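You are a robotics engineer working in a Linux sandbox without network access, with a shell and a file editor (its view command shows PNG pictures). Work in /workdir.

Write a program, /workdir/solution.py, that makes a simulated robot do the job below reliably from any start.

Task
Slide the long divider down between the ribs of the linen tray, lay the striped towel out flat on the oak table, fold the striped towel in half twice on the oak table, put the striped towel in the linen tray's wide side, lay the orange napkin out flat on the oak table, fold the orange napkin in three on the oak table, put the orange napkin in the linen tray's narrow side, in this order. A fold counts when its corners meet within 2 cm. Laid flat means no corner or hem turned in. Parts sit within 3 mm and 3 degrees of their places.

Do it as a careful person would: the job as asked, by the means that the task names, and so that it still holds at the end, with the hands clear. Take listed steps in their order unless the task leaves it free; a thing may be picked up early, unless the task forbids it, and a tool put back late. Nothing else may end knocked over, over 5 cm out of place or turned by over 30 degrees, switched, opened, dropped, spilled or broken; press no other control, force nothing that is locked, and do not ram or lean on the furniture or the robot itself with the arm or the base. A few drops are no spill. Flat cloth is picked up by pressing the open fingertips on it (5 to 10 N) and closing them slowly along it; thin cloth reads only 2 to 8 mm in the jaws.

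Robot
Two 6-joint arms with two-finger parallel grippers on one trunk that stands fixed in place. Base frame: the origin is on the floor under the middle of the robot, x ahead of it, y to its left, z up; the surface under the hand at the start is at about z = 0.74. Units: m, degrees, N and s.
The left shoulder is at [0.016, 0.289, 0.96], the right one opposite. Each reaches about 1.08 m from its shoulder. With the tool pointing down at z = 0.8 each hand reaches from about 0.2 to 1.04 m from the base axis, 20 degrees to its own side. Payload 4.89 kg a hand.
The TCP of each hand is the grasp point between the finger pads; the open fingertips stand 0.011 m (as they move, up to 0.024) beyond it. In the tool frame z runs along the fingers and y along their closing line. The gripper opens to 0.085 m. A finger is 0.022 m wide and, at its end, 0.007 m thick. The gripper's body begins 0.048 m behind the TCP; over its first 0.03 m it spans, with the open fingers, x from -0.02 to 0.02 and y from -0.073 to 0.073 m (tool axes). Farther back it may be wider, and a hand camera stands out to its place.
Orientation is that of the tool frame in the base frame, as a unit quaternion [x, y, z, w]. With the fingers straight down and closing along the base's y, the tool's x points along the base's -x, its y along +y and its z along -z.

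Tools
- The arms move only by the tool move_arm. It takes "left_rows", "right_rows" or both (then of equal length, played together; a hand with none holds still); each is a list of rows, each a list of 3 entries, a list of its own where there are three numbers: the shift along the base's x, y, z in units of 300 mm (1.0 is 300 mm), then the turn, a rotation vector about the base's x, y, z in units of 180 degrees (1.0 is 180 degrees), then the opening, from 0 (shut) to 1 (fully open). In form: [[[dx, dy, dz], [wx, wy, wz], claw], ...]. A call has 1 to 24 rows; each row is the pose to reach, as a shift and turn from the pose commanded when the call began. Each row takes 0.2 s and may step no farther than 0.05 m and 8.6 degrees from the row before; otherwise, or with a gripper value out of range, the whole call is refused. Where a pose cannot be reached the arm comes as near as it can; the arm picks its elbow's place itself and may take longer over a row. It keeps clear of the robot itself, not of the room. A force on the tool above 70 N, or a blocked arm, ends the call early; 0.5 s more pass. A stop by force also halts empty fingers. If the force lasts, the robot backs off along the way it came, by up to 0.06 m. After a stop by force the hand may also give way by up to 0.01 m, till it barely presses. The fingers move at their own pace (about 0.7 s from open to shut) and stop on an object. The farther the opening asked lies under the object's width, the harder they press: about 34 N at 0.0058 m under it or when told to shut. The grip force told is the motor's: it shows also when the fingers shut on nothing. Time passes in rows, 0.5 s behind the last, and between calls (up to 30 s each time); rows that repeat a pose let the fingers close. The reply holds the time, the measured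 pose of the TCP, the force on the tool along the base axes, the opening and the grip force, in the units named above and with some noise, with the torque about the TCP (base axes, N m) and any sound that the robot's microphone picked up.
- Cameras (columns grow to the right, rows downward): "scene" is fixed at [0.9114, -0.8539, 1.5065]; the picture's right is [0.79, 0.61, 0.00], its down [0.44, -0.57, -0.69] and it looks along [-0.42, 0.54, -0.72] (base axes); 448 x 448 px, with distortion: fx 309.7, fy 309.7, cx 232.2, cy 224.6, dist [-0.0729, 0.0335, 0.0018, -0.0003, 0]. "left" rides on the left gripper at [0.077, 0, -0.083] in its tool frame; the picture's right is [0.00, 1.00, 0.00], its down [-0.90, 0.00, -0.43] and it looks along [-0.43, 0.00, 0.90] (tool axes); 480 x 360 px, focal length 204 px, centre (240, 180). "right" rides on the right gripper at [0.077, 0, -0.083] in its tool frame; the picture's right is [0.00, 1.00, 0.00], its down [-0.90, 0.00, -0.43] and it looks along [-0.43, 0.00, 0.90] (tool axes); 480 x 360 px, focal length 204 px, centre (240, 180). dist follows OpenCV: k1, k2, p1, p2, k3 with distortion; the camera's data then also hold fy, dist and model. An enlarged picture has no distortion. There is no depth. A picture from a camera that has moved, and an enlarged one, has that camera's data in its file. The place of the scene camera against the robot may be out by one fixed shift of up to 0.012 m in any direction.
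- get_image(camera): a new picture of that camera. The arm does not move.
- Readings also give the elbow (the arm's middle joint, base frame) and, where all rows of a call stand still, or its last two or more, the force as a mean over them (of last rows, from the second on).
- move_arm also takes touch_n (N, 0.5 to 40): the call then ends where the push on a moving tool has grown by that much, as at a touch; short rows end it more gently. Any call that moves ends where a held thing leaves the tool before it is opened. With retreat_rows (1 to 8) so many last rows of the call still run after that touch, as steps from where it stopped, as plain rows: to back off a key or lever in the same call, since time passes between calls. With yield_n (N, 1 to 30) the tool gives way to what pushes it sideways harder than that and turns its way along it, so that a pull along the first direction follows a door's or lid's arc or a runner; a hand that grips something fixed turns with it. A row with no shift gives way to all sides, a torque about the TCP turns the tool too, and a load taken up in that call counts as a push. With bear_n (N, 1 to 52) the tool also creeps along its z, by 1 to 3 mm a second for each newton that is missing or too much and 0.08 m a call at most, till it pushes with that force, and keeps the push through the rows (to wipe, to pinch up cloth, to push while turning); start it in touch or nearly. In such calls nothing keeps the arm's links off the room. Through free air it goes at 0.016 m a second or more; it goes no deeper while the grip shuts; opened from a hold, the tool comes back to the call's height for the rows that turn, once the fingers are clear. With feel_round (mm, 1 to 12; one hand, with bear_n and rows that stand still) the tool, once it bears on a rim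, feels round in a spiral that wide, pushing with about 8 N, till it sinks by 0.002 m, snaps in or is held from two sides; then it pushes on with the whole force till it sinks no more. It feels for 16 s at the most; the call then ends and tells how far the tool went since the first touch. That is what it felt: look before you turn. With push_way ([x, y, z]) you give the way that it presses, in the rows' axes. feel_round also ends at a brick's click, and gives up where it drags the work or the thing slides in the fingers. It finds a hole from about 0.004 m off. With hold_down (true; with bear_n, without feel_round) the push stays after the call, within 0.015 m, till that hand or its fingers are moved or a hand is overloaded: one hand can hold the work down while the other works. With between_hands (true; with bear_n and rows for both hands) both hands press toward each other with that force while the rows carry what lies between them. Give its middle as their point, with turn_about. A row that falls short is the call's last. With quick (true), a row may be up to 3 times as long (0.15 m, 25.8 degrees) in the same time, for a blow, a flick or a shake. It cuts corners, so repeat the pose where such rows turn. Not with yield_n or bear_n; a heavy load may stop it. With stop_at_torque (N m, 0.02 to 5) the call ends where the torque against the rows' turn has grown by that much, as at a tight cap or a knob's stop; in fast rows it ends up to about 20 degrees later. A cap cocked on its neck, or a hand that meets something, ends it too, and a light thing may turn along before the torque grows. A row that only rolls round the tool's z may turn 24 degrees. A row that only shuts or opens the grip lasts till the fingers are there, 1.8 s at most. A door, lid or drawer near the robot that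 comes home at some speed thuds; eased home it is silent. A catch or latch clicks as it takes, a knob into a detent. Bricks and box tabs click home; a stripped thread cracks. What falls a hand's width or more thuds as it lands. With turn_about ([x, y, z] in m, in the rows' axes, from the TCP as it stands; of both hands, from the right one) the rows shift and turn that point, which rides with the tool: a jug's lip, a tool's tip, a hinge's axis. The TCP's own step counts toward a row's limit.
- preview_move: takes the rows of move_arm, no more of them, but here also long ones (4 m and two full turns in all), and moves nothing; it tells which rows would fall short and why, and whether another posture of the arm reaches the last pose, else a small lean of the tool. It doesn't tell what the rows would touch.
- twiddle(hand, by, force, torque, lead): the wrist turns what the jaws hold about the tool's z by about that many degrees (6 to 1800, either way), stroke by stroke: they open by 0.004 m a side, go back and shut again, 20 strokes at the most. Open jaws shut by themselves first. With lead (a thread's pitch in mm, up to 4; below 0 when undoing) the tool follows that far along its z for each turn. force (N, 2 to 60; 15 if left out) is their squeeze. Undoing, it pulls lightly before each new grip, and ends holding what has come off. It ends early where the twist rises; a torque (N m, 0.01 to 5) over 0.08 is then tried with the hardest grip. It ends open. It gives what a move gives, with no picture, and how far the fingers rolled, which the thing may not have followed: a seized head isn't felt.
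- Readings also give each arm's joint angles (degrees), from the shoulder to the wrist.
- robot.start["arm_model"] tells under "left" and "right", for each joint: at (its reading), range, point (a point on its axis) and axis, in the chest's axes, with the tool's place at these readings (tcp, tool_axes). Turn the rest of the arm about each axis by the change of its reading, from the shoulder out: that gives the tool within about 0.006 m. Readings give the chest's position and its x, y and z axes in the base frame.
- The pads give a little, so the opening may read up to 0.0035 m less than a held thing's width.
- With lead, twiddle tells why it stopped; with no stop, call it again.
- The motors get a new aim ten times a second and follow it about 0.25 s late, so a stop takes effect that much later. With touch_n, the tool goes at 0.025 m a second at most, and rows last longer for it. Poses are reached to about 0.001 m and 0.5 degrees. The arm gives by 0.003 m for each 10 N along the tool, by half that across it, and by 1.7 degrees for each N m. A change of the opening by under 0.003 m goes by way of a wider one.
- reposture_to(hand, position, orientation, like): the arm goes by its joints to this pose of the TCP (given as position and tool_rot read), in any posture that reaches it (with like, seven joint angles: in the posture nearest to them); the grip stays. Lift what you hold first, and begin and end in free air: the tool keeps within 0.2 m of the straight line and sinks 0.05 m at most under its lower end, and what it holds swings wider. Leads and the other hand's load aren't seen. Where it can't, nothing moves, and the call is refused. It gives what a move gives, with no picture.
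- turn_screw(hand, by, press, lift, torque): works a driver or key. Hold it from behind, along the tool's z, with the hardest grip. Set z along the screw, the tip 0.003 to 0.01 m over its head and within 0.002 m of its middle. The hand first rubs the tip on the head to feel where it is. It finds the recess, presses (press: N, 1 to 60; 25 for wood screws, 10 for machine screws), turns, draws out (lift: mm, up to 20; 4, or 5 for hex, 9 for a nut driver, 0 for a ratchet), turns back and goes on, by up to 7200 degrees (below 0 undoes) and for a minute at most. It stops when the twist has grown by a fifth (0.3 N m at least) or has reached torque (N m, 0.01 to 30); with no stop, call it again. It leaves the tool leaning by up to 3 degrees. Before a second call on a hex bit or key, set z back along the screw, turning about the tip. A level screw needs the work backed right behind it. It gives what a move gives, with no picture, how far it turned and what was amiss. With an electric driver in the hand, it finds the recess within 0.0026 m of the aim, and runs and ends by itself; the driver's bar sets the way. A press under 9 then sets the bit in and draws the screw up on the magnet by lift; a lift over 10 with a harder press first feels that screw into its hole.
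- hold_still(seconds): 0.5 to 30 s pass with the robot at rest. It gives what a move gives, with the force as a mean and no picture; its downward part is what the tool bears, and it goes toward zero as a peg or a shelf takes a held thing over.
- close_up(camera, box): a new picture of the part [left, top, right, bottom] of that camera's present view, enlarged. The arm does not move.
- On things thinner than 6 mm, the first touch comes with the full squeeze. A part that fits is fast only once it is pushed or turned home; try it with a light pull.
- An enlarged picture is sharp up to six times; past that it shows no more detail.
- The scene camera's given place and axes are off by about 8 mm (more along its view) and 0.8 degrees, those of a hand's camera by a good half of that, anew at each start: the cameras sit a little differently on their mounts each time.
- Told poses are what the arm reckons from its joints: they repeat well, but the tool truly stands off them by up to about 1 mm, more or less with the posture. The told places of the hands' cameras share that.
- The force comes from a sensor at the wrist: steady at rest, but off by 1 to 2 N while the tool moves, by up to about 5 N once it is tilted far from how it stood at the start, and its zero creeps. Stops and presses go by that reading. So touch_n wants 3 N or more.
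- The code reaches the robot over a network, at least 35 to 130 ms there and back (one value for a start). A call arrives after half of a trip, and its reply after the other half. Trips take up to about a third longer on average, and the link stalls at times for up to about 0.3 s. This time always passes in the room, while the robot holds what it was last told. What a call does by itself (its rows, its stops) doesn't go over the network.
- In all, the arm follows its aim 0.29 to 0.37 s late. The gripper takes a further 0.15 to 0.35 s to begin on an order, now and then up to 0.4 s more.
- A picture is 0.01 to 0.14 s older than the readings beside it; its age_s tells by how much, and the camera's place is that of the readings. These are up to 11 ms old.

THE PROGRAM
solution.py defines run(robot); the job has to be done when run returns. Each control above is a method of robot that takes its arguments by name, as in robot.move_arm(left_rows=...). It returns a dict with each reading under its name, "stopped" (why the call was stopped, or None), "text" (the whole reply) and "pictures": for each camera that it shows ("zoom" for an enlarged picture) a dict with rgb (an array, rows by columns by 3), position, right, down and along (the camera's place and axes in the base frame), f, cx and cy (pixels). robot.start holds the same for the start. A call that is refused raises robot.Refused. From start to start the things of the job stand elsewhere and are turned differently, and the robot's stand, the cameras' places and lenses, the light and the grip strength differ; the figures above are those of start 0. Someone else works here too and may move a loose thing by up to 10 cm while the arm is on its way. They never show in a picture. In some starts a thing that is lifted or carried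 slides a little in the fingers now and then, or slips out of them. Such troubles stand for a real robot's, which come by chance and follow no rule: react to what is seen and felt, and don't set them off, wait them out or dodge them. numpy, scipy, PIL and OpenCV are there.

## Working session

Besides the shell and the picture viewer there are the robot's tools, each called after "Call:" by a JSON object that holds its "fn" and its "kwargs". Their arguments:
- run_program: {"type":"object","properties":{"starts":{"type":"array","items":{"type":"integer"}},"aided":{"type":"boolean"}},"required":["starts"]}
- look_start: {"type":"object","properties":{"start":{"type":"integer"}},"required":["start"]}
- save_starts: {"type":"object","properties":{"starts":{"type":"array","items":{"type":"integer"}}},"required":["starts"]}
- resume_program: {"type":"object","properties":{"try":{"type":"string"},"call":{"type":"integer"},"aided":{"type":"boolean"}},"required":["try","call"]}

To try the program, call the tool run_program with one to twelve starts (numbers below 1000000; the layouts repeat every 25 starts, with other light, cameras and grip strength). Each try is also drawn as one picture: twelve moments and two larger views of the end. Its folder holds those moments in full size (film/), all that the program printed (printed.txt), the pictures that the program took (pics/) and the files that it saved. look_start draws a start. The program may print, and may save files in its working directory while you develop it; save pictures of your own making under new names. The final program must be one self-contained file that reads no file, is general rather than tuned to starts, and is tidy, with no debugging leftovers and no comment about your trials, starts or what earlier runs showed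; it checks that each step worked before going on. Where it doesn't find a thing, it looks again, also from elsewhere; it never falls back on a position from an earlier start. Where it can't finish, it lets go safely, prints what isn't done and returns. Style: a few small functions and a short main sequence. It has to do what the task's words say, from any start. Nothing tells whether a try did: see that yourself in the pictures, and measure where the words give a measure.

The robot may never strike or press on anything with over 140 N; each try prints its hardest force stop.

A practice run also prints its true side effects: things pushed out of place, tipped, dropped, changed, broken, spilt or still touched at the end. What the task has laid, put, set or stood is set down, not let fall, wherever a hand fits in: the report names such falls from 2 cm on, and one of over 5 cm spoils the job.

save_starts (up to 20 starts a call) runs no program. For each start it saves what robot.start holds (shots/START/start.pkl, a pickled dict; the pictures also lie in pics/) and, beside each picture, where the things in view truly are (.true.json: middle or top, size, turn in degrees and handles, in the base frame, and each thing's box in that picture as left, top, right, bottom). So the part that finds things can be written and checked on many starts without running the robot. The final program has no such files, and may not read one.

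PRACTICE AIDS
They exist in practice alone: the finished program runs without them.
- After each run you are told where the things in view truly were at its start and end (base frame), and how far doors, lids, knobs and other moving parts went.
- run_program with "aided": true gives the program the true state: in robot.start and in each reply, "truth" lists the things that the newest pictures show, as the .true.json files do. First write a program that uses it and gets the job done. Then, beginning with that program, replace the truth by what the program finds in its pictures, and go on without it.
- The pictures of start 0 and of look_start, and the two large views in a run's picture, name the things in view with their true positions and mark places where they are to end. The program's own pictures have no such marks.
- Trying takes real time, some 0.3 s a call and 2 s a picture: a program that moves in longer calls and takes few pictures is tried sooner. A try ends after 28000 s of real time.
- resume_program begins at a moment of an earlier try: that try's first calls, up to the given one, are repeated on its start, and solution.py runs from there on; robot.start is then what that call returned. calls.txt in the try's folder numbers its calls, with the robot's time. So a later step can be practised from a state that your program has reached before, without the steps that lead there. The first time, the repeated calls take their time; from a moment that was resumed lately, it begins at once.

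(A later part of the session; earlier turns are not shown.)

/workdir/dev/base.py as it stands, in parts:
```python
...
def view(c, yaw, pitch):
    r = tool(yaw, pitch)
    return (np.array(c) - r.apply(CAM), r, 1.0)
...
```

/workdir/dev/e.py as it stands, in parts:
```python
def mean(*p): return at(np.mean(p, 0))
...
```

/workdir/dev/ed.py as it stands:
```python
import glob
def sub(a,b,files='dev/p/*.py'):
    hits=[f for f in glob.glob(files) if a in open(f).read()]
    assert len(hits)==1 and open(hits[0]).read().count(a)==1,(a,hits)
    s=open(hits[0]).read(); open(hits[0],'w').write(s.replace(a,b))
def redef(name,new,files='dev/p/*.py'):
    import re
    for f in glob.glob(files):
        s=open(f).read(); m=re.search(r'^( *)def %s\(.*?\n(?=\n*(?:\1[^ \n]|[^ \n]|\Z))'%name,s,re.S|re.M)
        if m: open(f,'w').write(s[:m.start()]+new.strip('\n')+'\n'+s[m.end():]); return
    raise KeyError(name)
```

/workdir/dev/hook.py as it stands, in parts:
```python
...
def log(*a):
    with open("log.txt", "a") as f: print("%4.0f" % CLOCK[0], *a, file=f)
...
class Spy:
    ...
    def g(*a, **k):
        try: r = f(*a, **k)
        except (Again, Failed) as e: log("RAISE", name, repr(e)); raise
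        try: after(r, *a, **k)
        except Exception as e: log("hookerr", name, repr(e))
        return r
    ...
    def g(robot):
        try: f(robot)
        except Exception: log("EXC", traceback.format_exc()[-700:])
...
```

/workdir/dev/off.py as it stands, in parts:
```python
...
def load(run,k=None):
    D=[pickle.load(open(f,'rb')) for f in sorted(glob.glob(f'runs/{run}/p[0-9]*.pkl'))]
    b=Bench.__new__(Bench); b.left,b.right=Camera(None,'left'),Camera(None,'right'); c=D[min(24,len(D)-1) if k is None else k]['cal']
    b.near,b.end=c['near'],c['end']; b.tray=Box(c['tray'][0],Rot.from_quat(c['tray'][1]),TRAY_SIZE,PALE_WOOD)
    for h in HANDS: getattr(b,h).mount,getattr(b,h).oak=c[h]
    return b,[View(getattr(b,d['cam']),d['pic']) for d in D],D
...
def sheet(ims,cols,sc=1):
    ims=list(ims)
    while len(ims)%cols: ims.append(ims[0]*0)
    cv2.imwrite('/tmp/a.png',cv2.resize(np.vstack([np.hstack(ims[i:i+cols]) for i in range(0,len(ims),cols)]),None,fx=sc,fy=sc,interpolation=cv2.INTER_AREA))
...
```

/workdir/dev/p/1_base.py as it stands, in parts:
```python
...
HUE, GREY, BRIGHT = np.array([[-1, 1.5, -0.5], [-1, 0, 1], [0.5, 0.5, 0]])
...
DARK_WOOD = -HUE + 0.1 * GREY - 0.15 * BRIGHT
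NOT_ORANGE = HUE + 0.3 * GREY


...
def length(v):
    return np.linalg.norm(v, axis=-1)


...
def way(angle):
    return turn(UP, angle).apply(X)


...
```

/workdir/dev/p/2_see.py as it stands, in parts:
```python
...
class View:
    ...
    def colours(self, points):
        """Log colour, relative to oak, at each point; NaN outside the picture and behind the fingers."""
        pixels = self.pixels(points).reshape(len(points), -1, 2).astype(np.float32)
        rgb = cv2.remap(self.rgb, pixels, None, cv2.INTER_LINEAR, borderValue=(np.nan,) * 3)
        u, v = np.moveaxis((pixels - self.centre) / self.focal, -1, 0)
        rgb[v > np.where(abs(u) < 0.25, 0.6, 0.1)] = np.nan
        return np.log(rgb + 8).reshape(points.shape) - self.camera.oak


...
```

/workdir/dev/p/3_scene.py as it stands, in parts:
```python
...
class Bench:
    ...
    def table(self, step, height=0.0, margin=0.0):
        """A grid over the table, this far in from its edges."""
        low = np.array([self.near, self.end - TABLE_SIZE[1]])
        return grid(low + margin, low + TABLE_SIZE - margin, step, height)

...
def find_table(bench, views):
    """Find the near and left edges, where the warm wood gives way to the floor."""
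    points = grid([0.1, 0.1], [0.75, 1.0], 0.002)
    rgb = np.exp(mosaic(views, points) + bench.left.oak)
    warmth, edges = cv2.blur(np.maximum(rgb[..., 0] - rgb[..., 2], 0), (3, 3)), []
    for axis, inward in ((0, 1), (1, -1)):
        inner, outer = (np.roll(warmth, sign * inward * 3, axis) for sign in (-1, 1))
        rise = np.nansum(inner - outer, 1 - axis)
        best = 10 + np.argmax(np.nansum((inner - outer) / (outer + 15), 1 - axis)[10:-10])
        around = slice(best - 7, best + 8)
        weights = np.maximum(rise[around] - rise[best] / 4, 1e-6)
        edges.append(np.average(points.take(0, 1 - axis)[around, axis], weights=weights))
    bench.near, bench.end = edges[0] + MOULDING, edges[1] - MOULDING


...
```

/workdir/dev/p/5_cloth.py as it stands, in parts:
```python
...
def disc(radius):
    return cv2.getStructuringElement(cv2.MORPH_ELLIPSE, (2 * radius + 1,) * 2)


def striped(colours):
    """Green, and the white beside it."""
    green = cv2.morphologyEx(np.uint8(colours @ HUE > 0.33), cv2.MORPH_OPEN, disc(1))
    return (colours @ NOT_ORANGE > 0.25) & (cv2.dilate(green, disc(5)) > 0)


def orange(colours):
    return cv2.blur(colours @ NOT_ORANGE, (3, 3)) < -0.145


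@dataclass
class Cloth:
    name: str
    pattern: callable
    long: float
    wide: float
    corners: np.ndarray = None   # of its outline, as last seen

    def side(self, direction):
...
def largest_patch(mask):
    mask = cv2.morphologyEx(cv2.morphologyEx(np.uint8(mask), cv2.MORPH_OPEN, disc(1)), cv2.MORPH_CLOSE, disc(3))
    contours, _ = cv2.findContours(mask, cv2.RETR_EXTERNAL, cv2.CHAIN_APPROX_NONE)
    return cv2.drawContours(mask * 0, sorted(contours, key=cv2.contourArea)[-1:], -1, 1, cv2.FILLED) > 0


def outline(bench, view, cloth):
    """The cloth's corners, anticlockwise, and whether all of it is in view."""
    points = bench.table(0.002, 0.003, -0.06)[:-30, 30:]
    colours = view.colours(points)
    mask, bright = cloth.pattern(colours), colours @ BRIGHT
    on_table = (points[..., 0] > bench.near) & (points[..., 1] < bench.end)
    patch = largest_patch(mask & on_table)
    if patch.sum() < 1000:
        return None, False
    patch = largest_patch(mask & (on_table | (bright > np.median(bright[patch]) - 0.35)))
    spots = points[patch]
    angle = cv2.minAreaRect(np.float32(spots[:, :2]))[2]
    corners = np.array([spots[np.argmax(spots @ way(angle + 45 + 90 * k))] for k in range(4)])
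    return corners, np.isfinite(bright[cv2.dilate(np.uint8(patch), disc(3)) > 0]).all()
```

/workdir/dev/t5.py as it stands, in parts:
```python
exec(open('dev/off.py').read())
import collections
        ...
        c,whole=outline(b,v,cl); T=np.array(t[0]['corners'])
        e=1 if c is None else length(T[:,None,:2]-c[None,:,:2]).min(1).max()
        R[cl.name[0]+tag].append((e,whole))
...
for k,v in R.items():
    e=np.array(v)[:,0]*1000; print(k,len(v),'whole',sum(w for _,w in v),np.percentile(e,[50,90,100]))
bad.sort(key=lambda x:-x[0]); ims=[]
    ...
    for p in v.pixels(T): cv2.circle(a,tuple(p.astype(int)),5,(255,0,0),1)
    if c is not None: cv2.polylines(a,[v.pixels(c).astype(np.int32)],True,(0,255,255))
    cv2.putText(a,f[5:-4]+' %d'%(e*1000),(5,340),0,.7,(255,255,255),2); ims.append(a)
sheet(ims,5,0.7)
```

View /tmp/a.png

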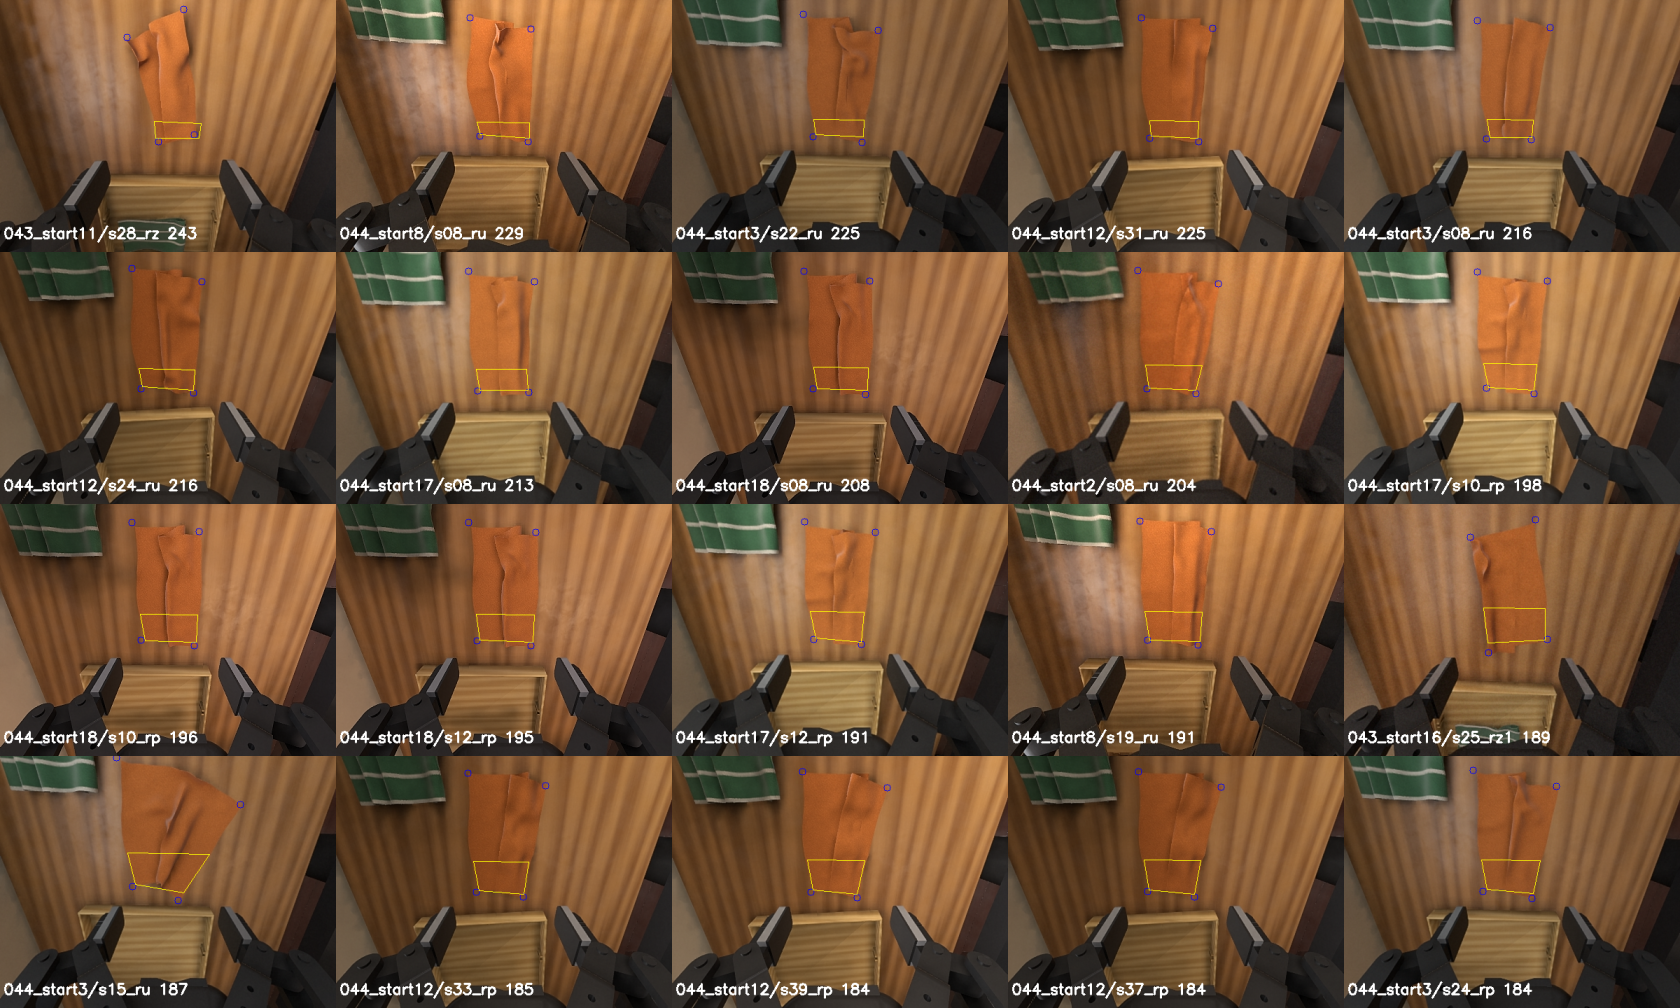

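```bash
cd /workdir && python3 - <<'EOF'
exec(open('dev/ed.py').read())
sub('cv2.blur(colours @ NOT_ORANGE, (3, 3))','cv2.GaussianBlur(colours @ NOT_ORANGE, (3, 3), 1)')
sub('cv2.blur(np.maximum(rgb[..., 0] - rgb[..., 2], 0), (3, 3))','cv2.GaussianBlur(np.maximum(rgb[..., 0] - rgb[..., 2], 0), (3, 3), 2)')
sub('rgb[v > np.where(abs(u) < 0.25, 0.6, 0.1)] = np.nan','rgb[v > np.where(abs(u) < 0.25, 0.6, 0.14)] = np.nan')
EOF
python3 dev/t5.py
```

```text
srtowed 12 whole 9 [11.3 14.6 14.9]
src 28 whole 12 [14.7 21.2 23.3]
srp 28 whole 14 [10.5 15.6 18.2]
srspun 12 whole 7 [10.9 15.1 16.8]
srfold1 12 whole 12 [11.2 13.6 13.9]
sltowed 24 whole 0 [ 97.9 154.5 159.8]
slover 24 whole 0 [104.3 151.9 154.8]
slfold2 12 whole 5 [11.3 13.  16.1]
sltray 12 whole 12 [ 9.8 16.1 19.1]
orntowed 24 whole 19 [ 11.4 285.4 307.8]
ornp 24 whole 17 [ 13.1 214.  265.5]
orc 88 whole 75 [ 13.  111.4 315.1]
orp 88 whole 78 [ 10.8  15.4 275.1]
orz 12 whole 5 [ 65.2 152.  167.7]
oltowed 12 whole 0 [38.7 51.3 70. ]
olover 12 whole 0 [48.  59.9 98.1]
oltray 12 whole 8 [10.3 23.  24.1]
orz1 6 whole 4 [ 27.4 191.9 246.8]
oru 46 whole 46 [10.4 13.5 42.9]
orL 6 whole 6 [12.5 13.8 14.2]
```

View /tmp/a.png

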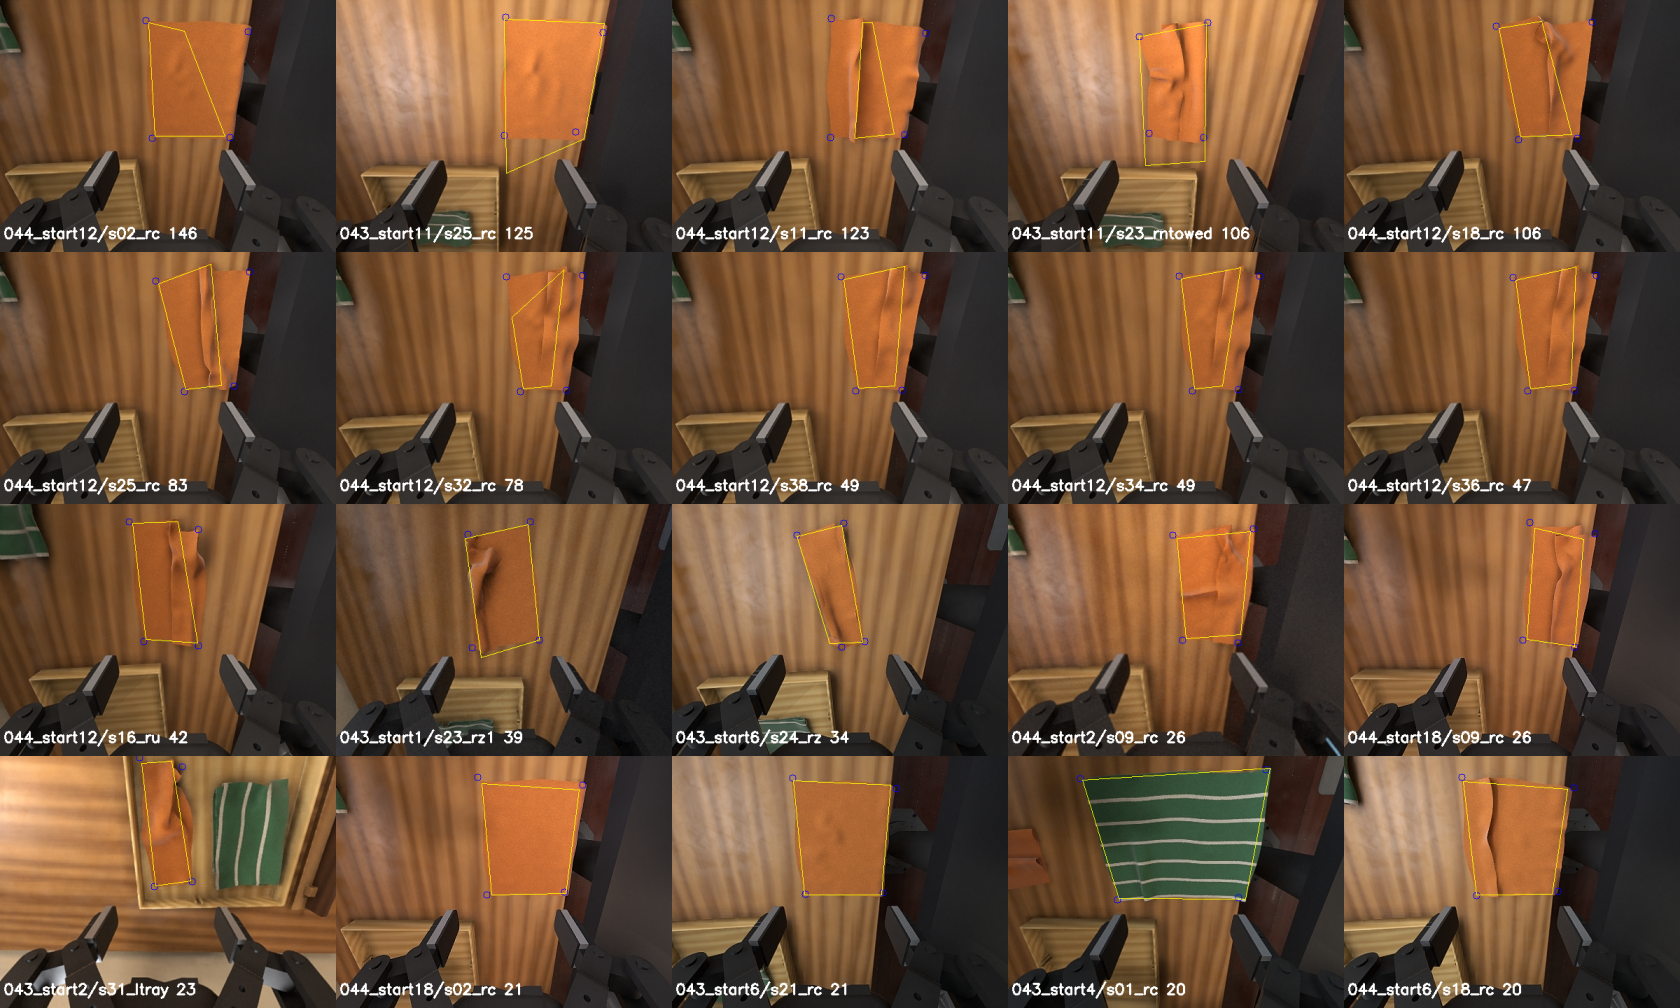

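```bash
cd /workdir && cat > /tmp/t.py <<'EOF'
exec(open('dev/off.py').read())
ims=[]
for f in ['044_start12/s11_rc','043_start11/s25_rc','044_start18/s09_rc']+[g[5:-4] for s in (2,6,11) for g in sorted(glob.glob(f'runs/043_start{s}/s*_lover.pkl'))[-1:]]:
    d=pickle.load(open(f'runs/{f}.pkl','rb')); rgb=d['pic']['rgb']; c=np.log(cv2.GaussianBlur(rgb.astype(np.float32),(0,0),1)+8)
    ims.append(rgb[...,::-1].copy())
    for w in (HUE,NOT_ORANGE,HUE+0.15*GREY):
        s=c@w; m=np.median(s[50:200,100:300]); ims.append(cv2.applyColorMap(np.uint8(np.clip(128+(s-m)*350,0,255)),cv2.COLORMAP_TURBO)); cv2.putText(ims[-1],'%.2f'%m,(5,340),0,1,(255,255,255),2)
sheet(ims,4,0.7)
EOF
python3 /tmp/t.py
```

```text
(no output)
```

View /tmp/a.png

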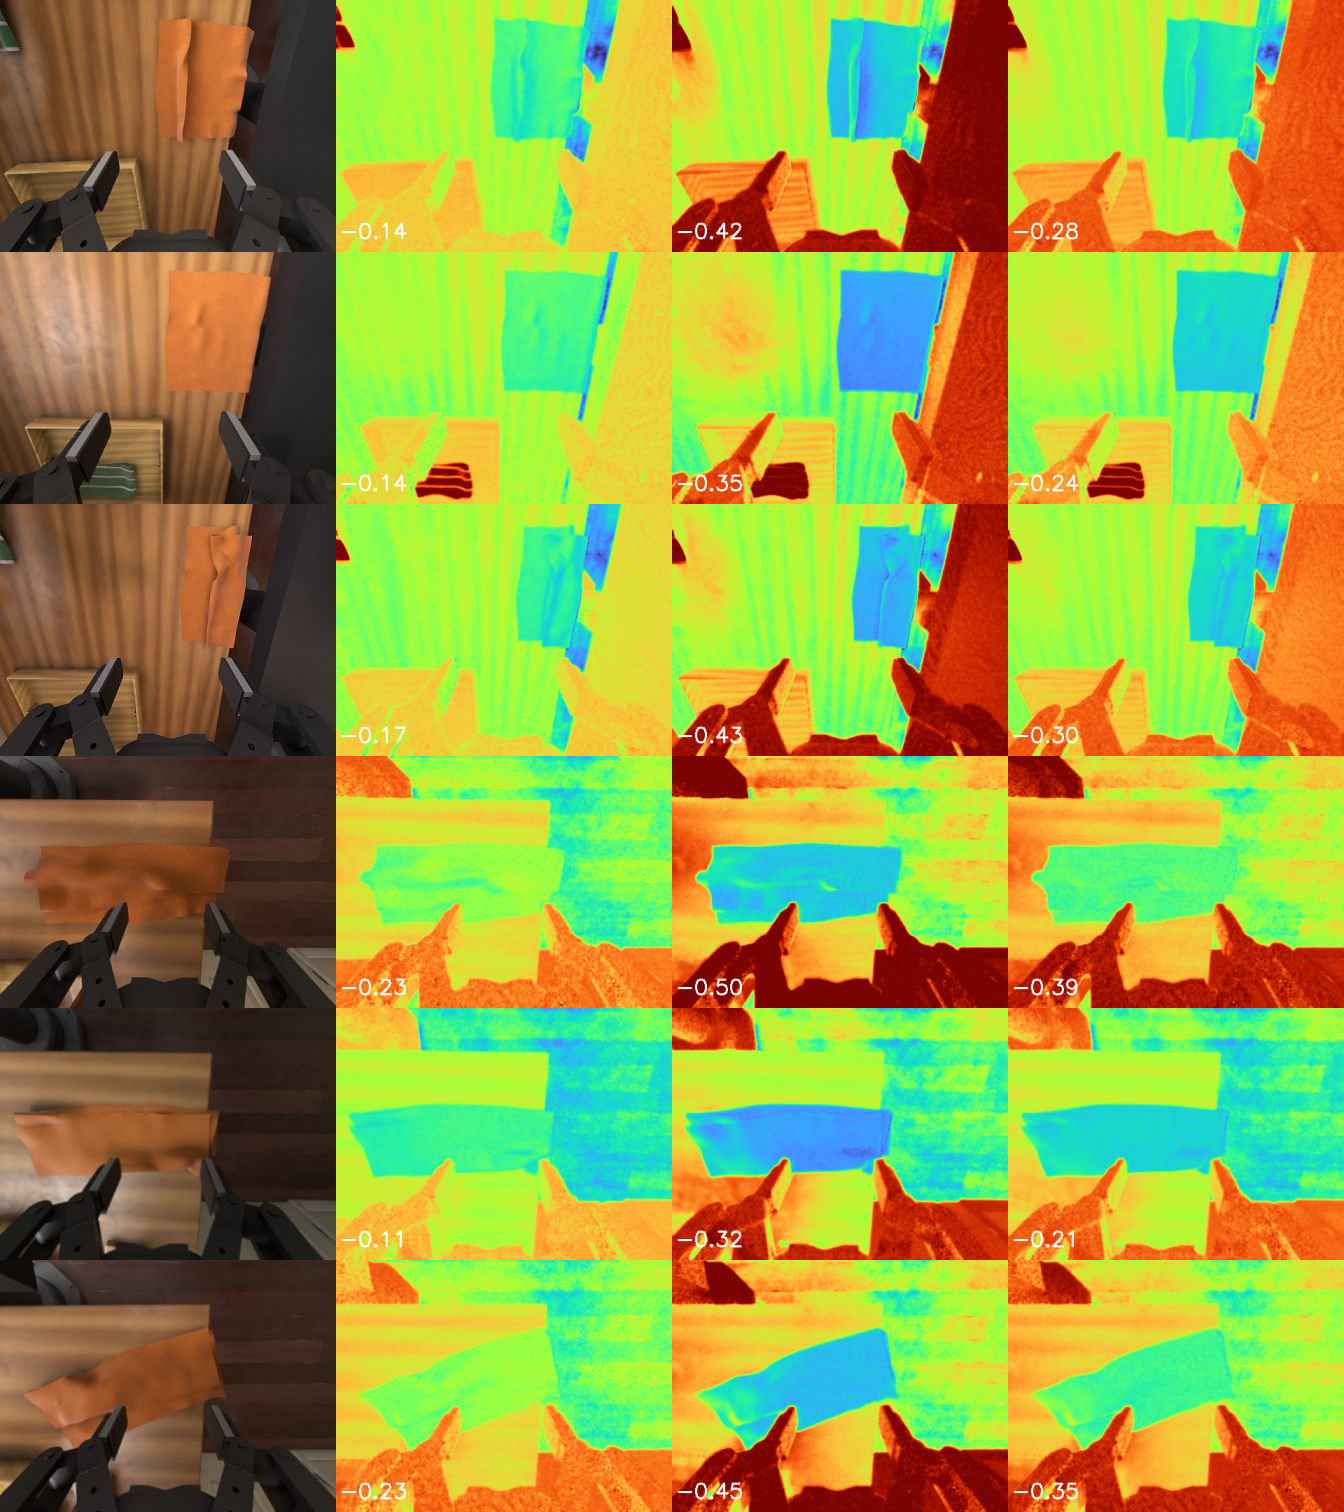

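```bash
cd /workdir && python3 - <<'EOF'
exec(open('dev/ed.py').read())
sub('NOT_ORANGE = HUE + 0.3 * GREY\n','ORANGE = -HUE - 0.2 * GREY + 0.03 * BRIGHT\n')
sub('(colours @ NOT_ORANGE > 0.25)','(colours @ ORANGE < -0.2)')
redef('orange','''
def orange(colours):
    """What is nearer in colour to the most orange place than to the wood round it."""
    shade = cv2.GaussianBlur(colours @ ORANGE, (3, 3), 1)
    inside = cv2.blur(np.nan_to_num(shade), (21, 21)).max()
    patch = largest_patch(shade > max(0.7 * inside, 0.11))
    for _ in range(3):
        ring = (cv2.dilate(np.uint8(patch), disc(12)) > patch) & np.isfinite(shade)
        if ring.any():
            patch = largest_patch(shade > (np.median(shade[patch]) + np.median(shade[ring])) / 2)
    return patch
''')
redef('outline','''
def outline(bench, view, cloth):
    """The cloth's corners, anticlockwise, and whether all of it is in view."""
    points = bench.table(0.002, 0.003, -0.06)[:-30, 30:]
    colours = view.colours(points)
    seen = np.isfinite(colours[..., 0])
    beyond = (points[..., 0] < bench.near) | (points[..., 1] > bench.end)
    colours[beyond & (colours @ HUE < 0.15) & (colours @ GREY > 0)] = 0   # the floor counts as wood
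    patch = largest_patch(cloth.pattern(colours))
    if patch.sum() < 1000:
        return None, False
    spots = points[patch]
    angle = cv2.minAreaRect(np.float32(spots[:, :2]))[2]
    corners = np.array([spots[np.argmax(spots @ way(angle + 45 + 90 * k))] for k in range(4)])
    return corners, seen[cv2.dilate(np.uint8(patch), disc(3)) > 0].all()
''')
s=open('dev/t5.py').read()
s=s.replace("""e=1 if c is None else length(T[:,None,:2]-c[None,:,:2]).min(1).max()""","""e=1
        if c is not None:
            dd=T[:,:2]-c[length(T[:,None,:2]-c[None,:,:2]).argmin(1),:2]; e=length(dd-np.clip(np.median(dd,0),-.01,.01)).max()
            if whole and t[0]['lies_open']>.97: S[cl.name].append(np.sort(length(c-np.roll(c,1,0)))-np.sort(length(T-np.roll(T,1,0))))""").replace("bad=[]","bad=[]; S=collections.defaultdict(list)").replace("e=np.array(v)[:,0]*1000;","e=np.array([e for e,w in v if w] or [0])*1000;").replace("e>0.014","e>0.008")
s+="\nfor k in S: print(k,np.mean(S[k],0)*1000,np.std(S[k],0)*1000)\n"
open('dev/t5.py','w').write(s)
EOF
python3 dev/t5.py
```

```text
Traceback (most recent call last):
  File "/workdir/dev/t5.py", line 15, in <module>
    c=v.colours(b.table(0.01,0,0.02)[:,:45] if tag[0]=='r' else b.table(0.005,0,0.002)[:42]).reshape(-1,3); c=c[np.isfinite(c[:,0])]; s=c@NOT_ORANGE
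                                                                                                                                          ^^^^^^^^^^
NameError: name 'NOT_ORANGE' is not defined
```

View /tmp/a.png

```text
The path /tmp/a.png does not exist. Please provide a valid path.
```

```bash
cd /workdir && sed -i 's/s=c@NOT_ORANGE/s=-c@ORANGE/' dev/t5.py && python3 dev/t5.py
```

```text
srtowed 12 whole 9 [ 6.4  9.4 10. ]
src 28 whole 15 [11.  13.7 18.6]
srp 28 whole 14 [ 9.4 13.3 14.1]
srspun 12 whole 7 [10.4 11.7 11.9]
srfold1 12 whole 12 [10.7 13.  14.8]
sltowed 24 whole 0 [0. 0. 0.]
slover 24 whole 0 [0. 0. 0.]
slfold2 12 whole 5 [8.1 9.  9.1]
sltray 12 whole 12 [ 8.5 17.1 18.6]
orntowed 24 whole 24 [ 6.   9.4 10.8]
ornp 24 whole 24 [ 6.2  9.2 11.1]
orc 88 whole 41 [ 7.9 14.6 40.5]
orp 88 whole 84 [ 5.4  8.4 10.8]
orz 12 whole 12 [ 7.9 10.4 29.5]
oltowed 12 whole 0 [0. 0. 0.]
olover 12 whole 0 [0. 0. 0.]
oltray 12 whole 7 [ 7.2 13.2 16.4]
orz1 6 whole 6 [10.3 20.6 29.4]
oru 46 whole 46 [ 6.6 12.8 78. ]
orL 6 whole 6 [ 6.   9.8 10.3]
striped towel [-11.2 -10.4 -10.1  -7.8] [4.1 4.6 6.5 7. ]
orange napkin [-5.9 -4.7 -4.5 -6.2] [4.1 4.4 4.1 4. ]
```

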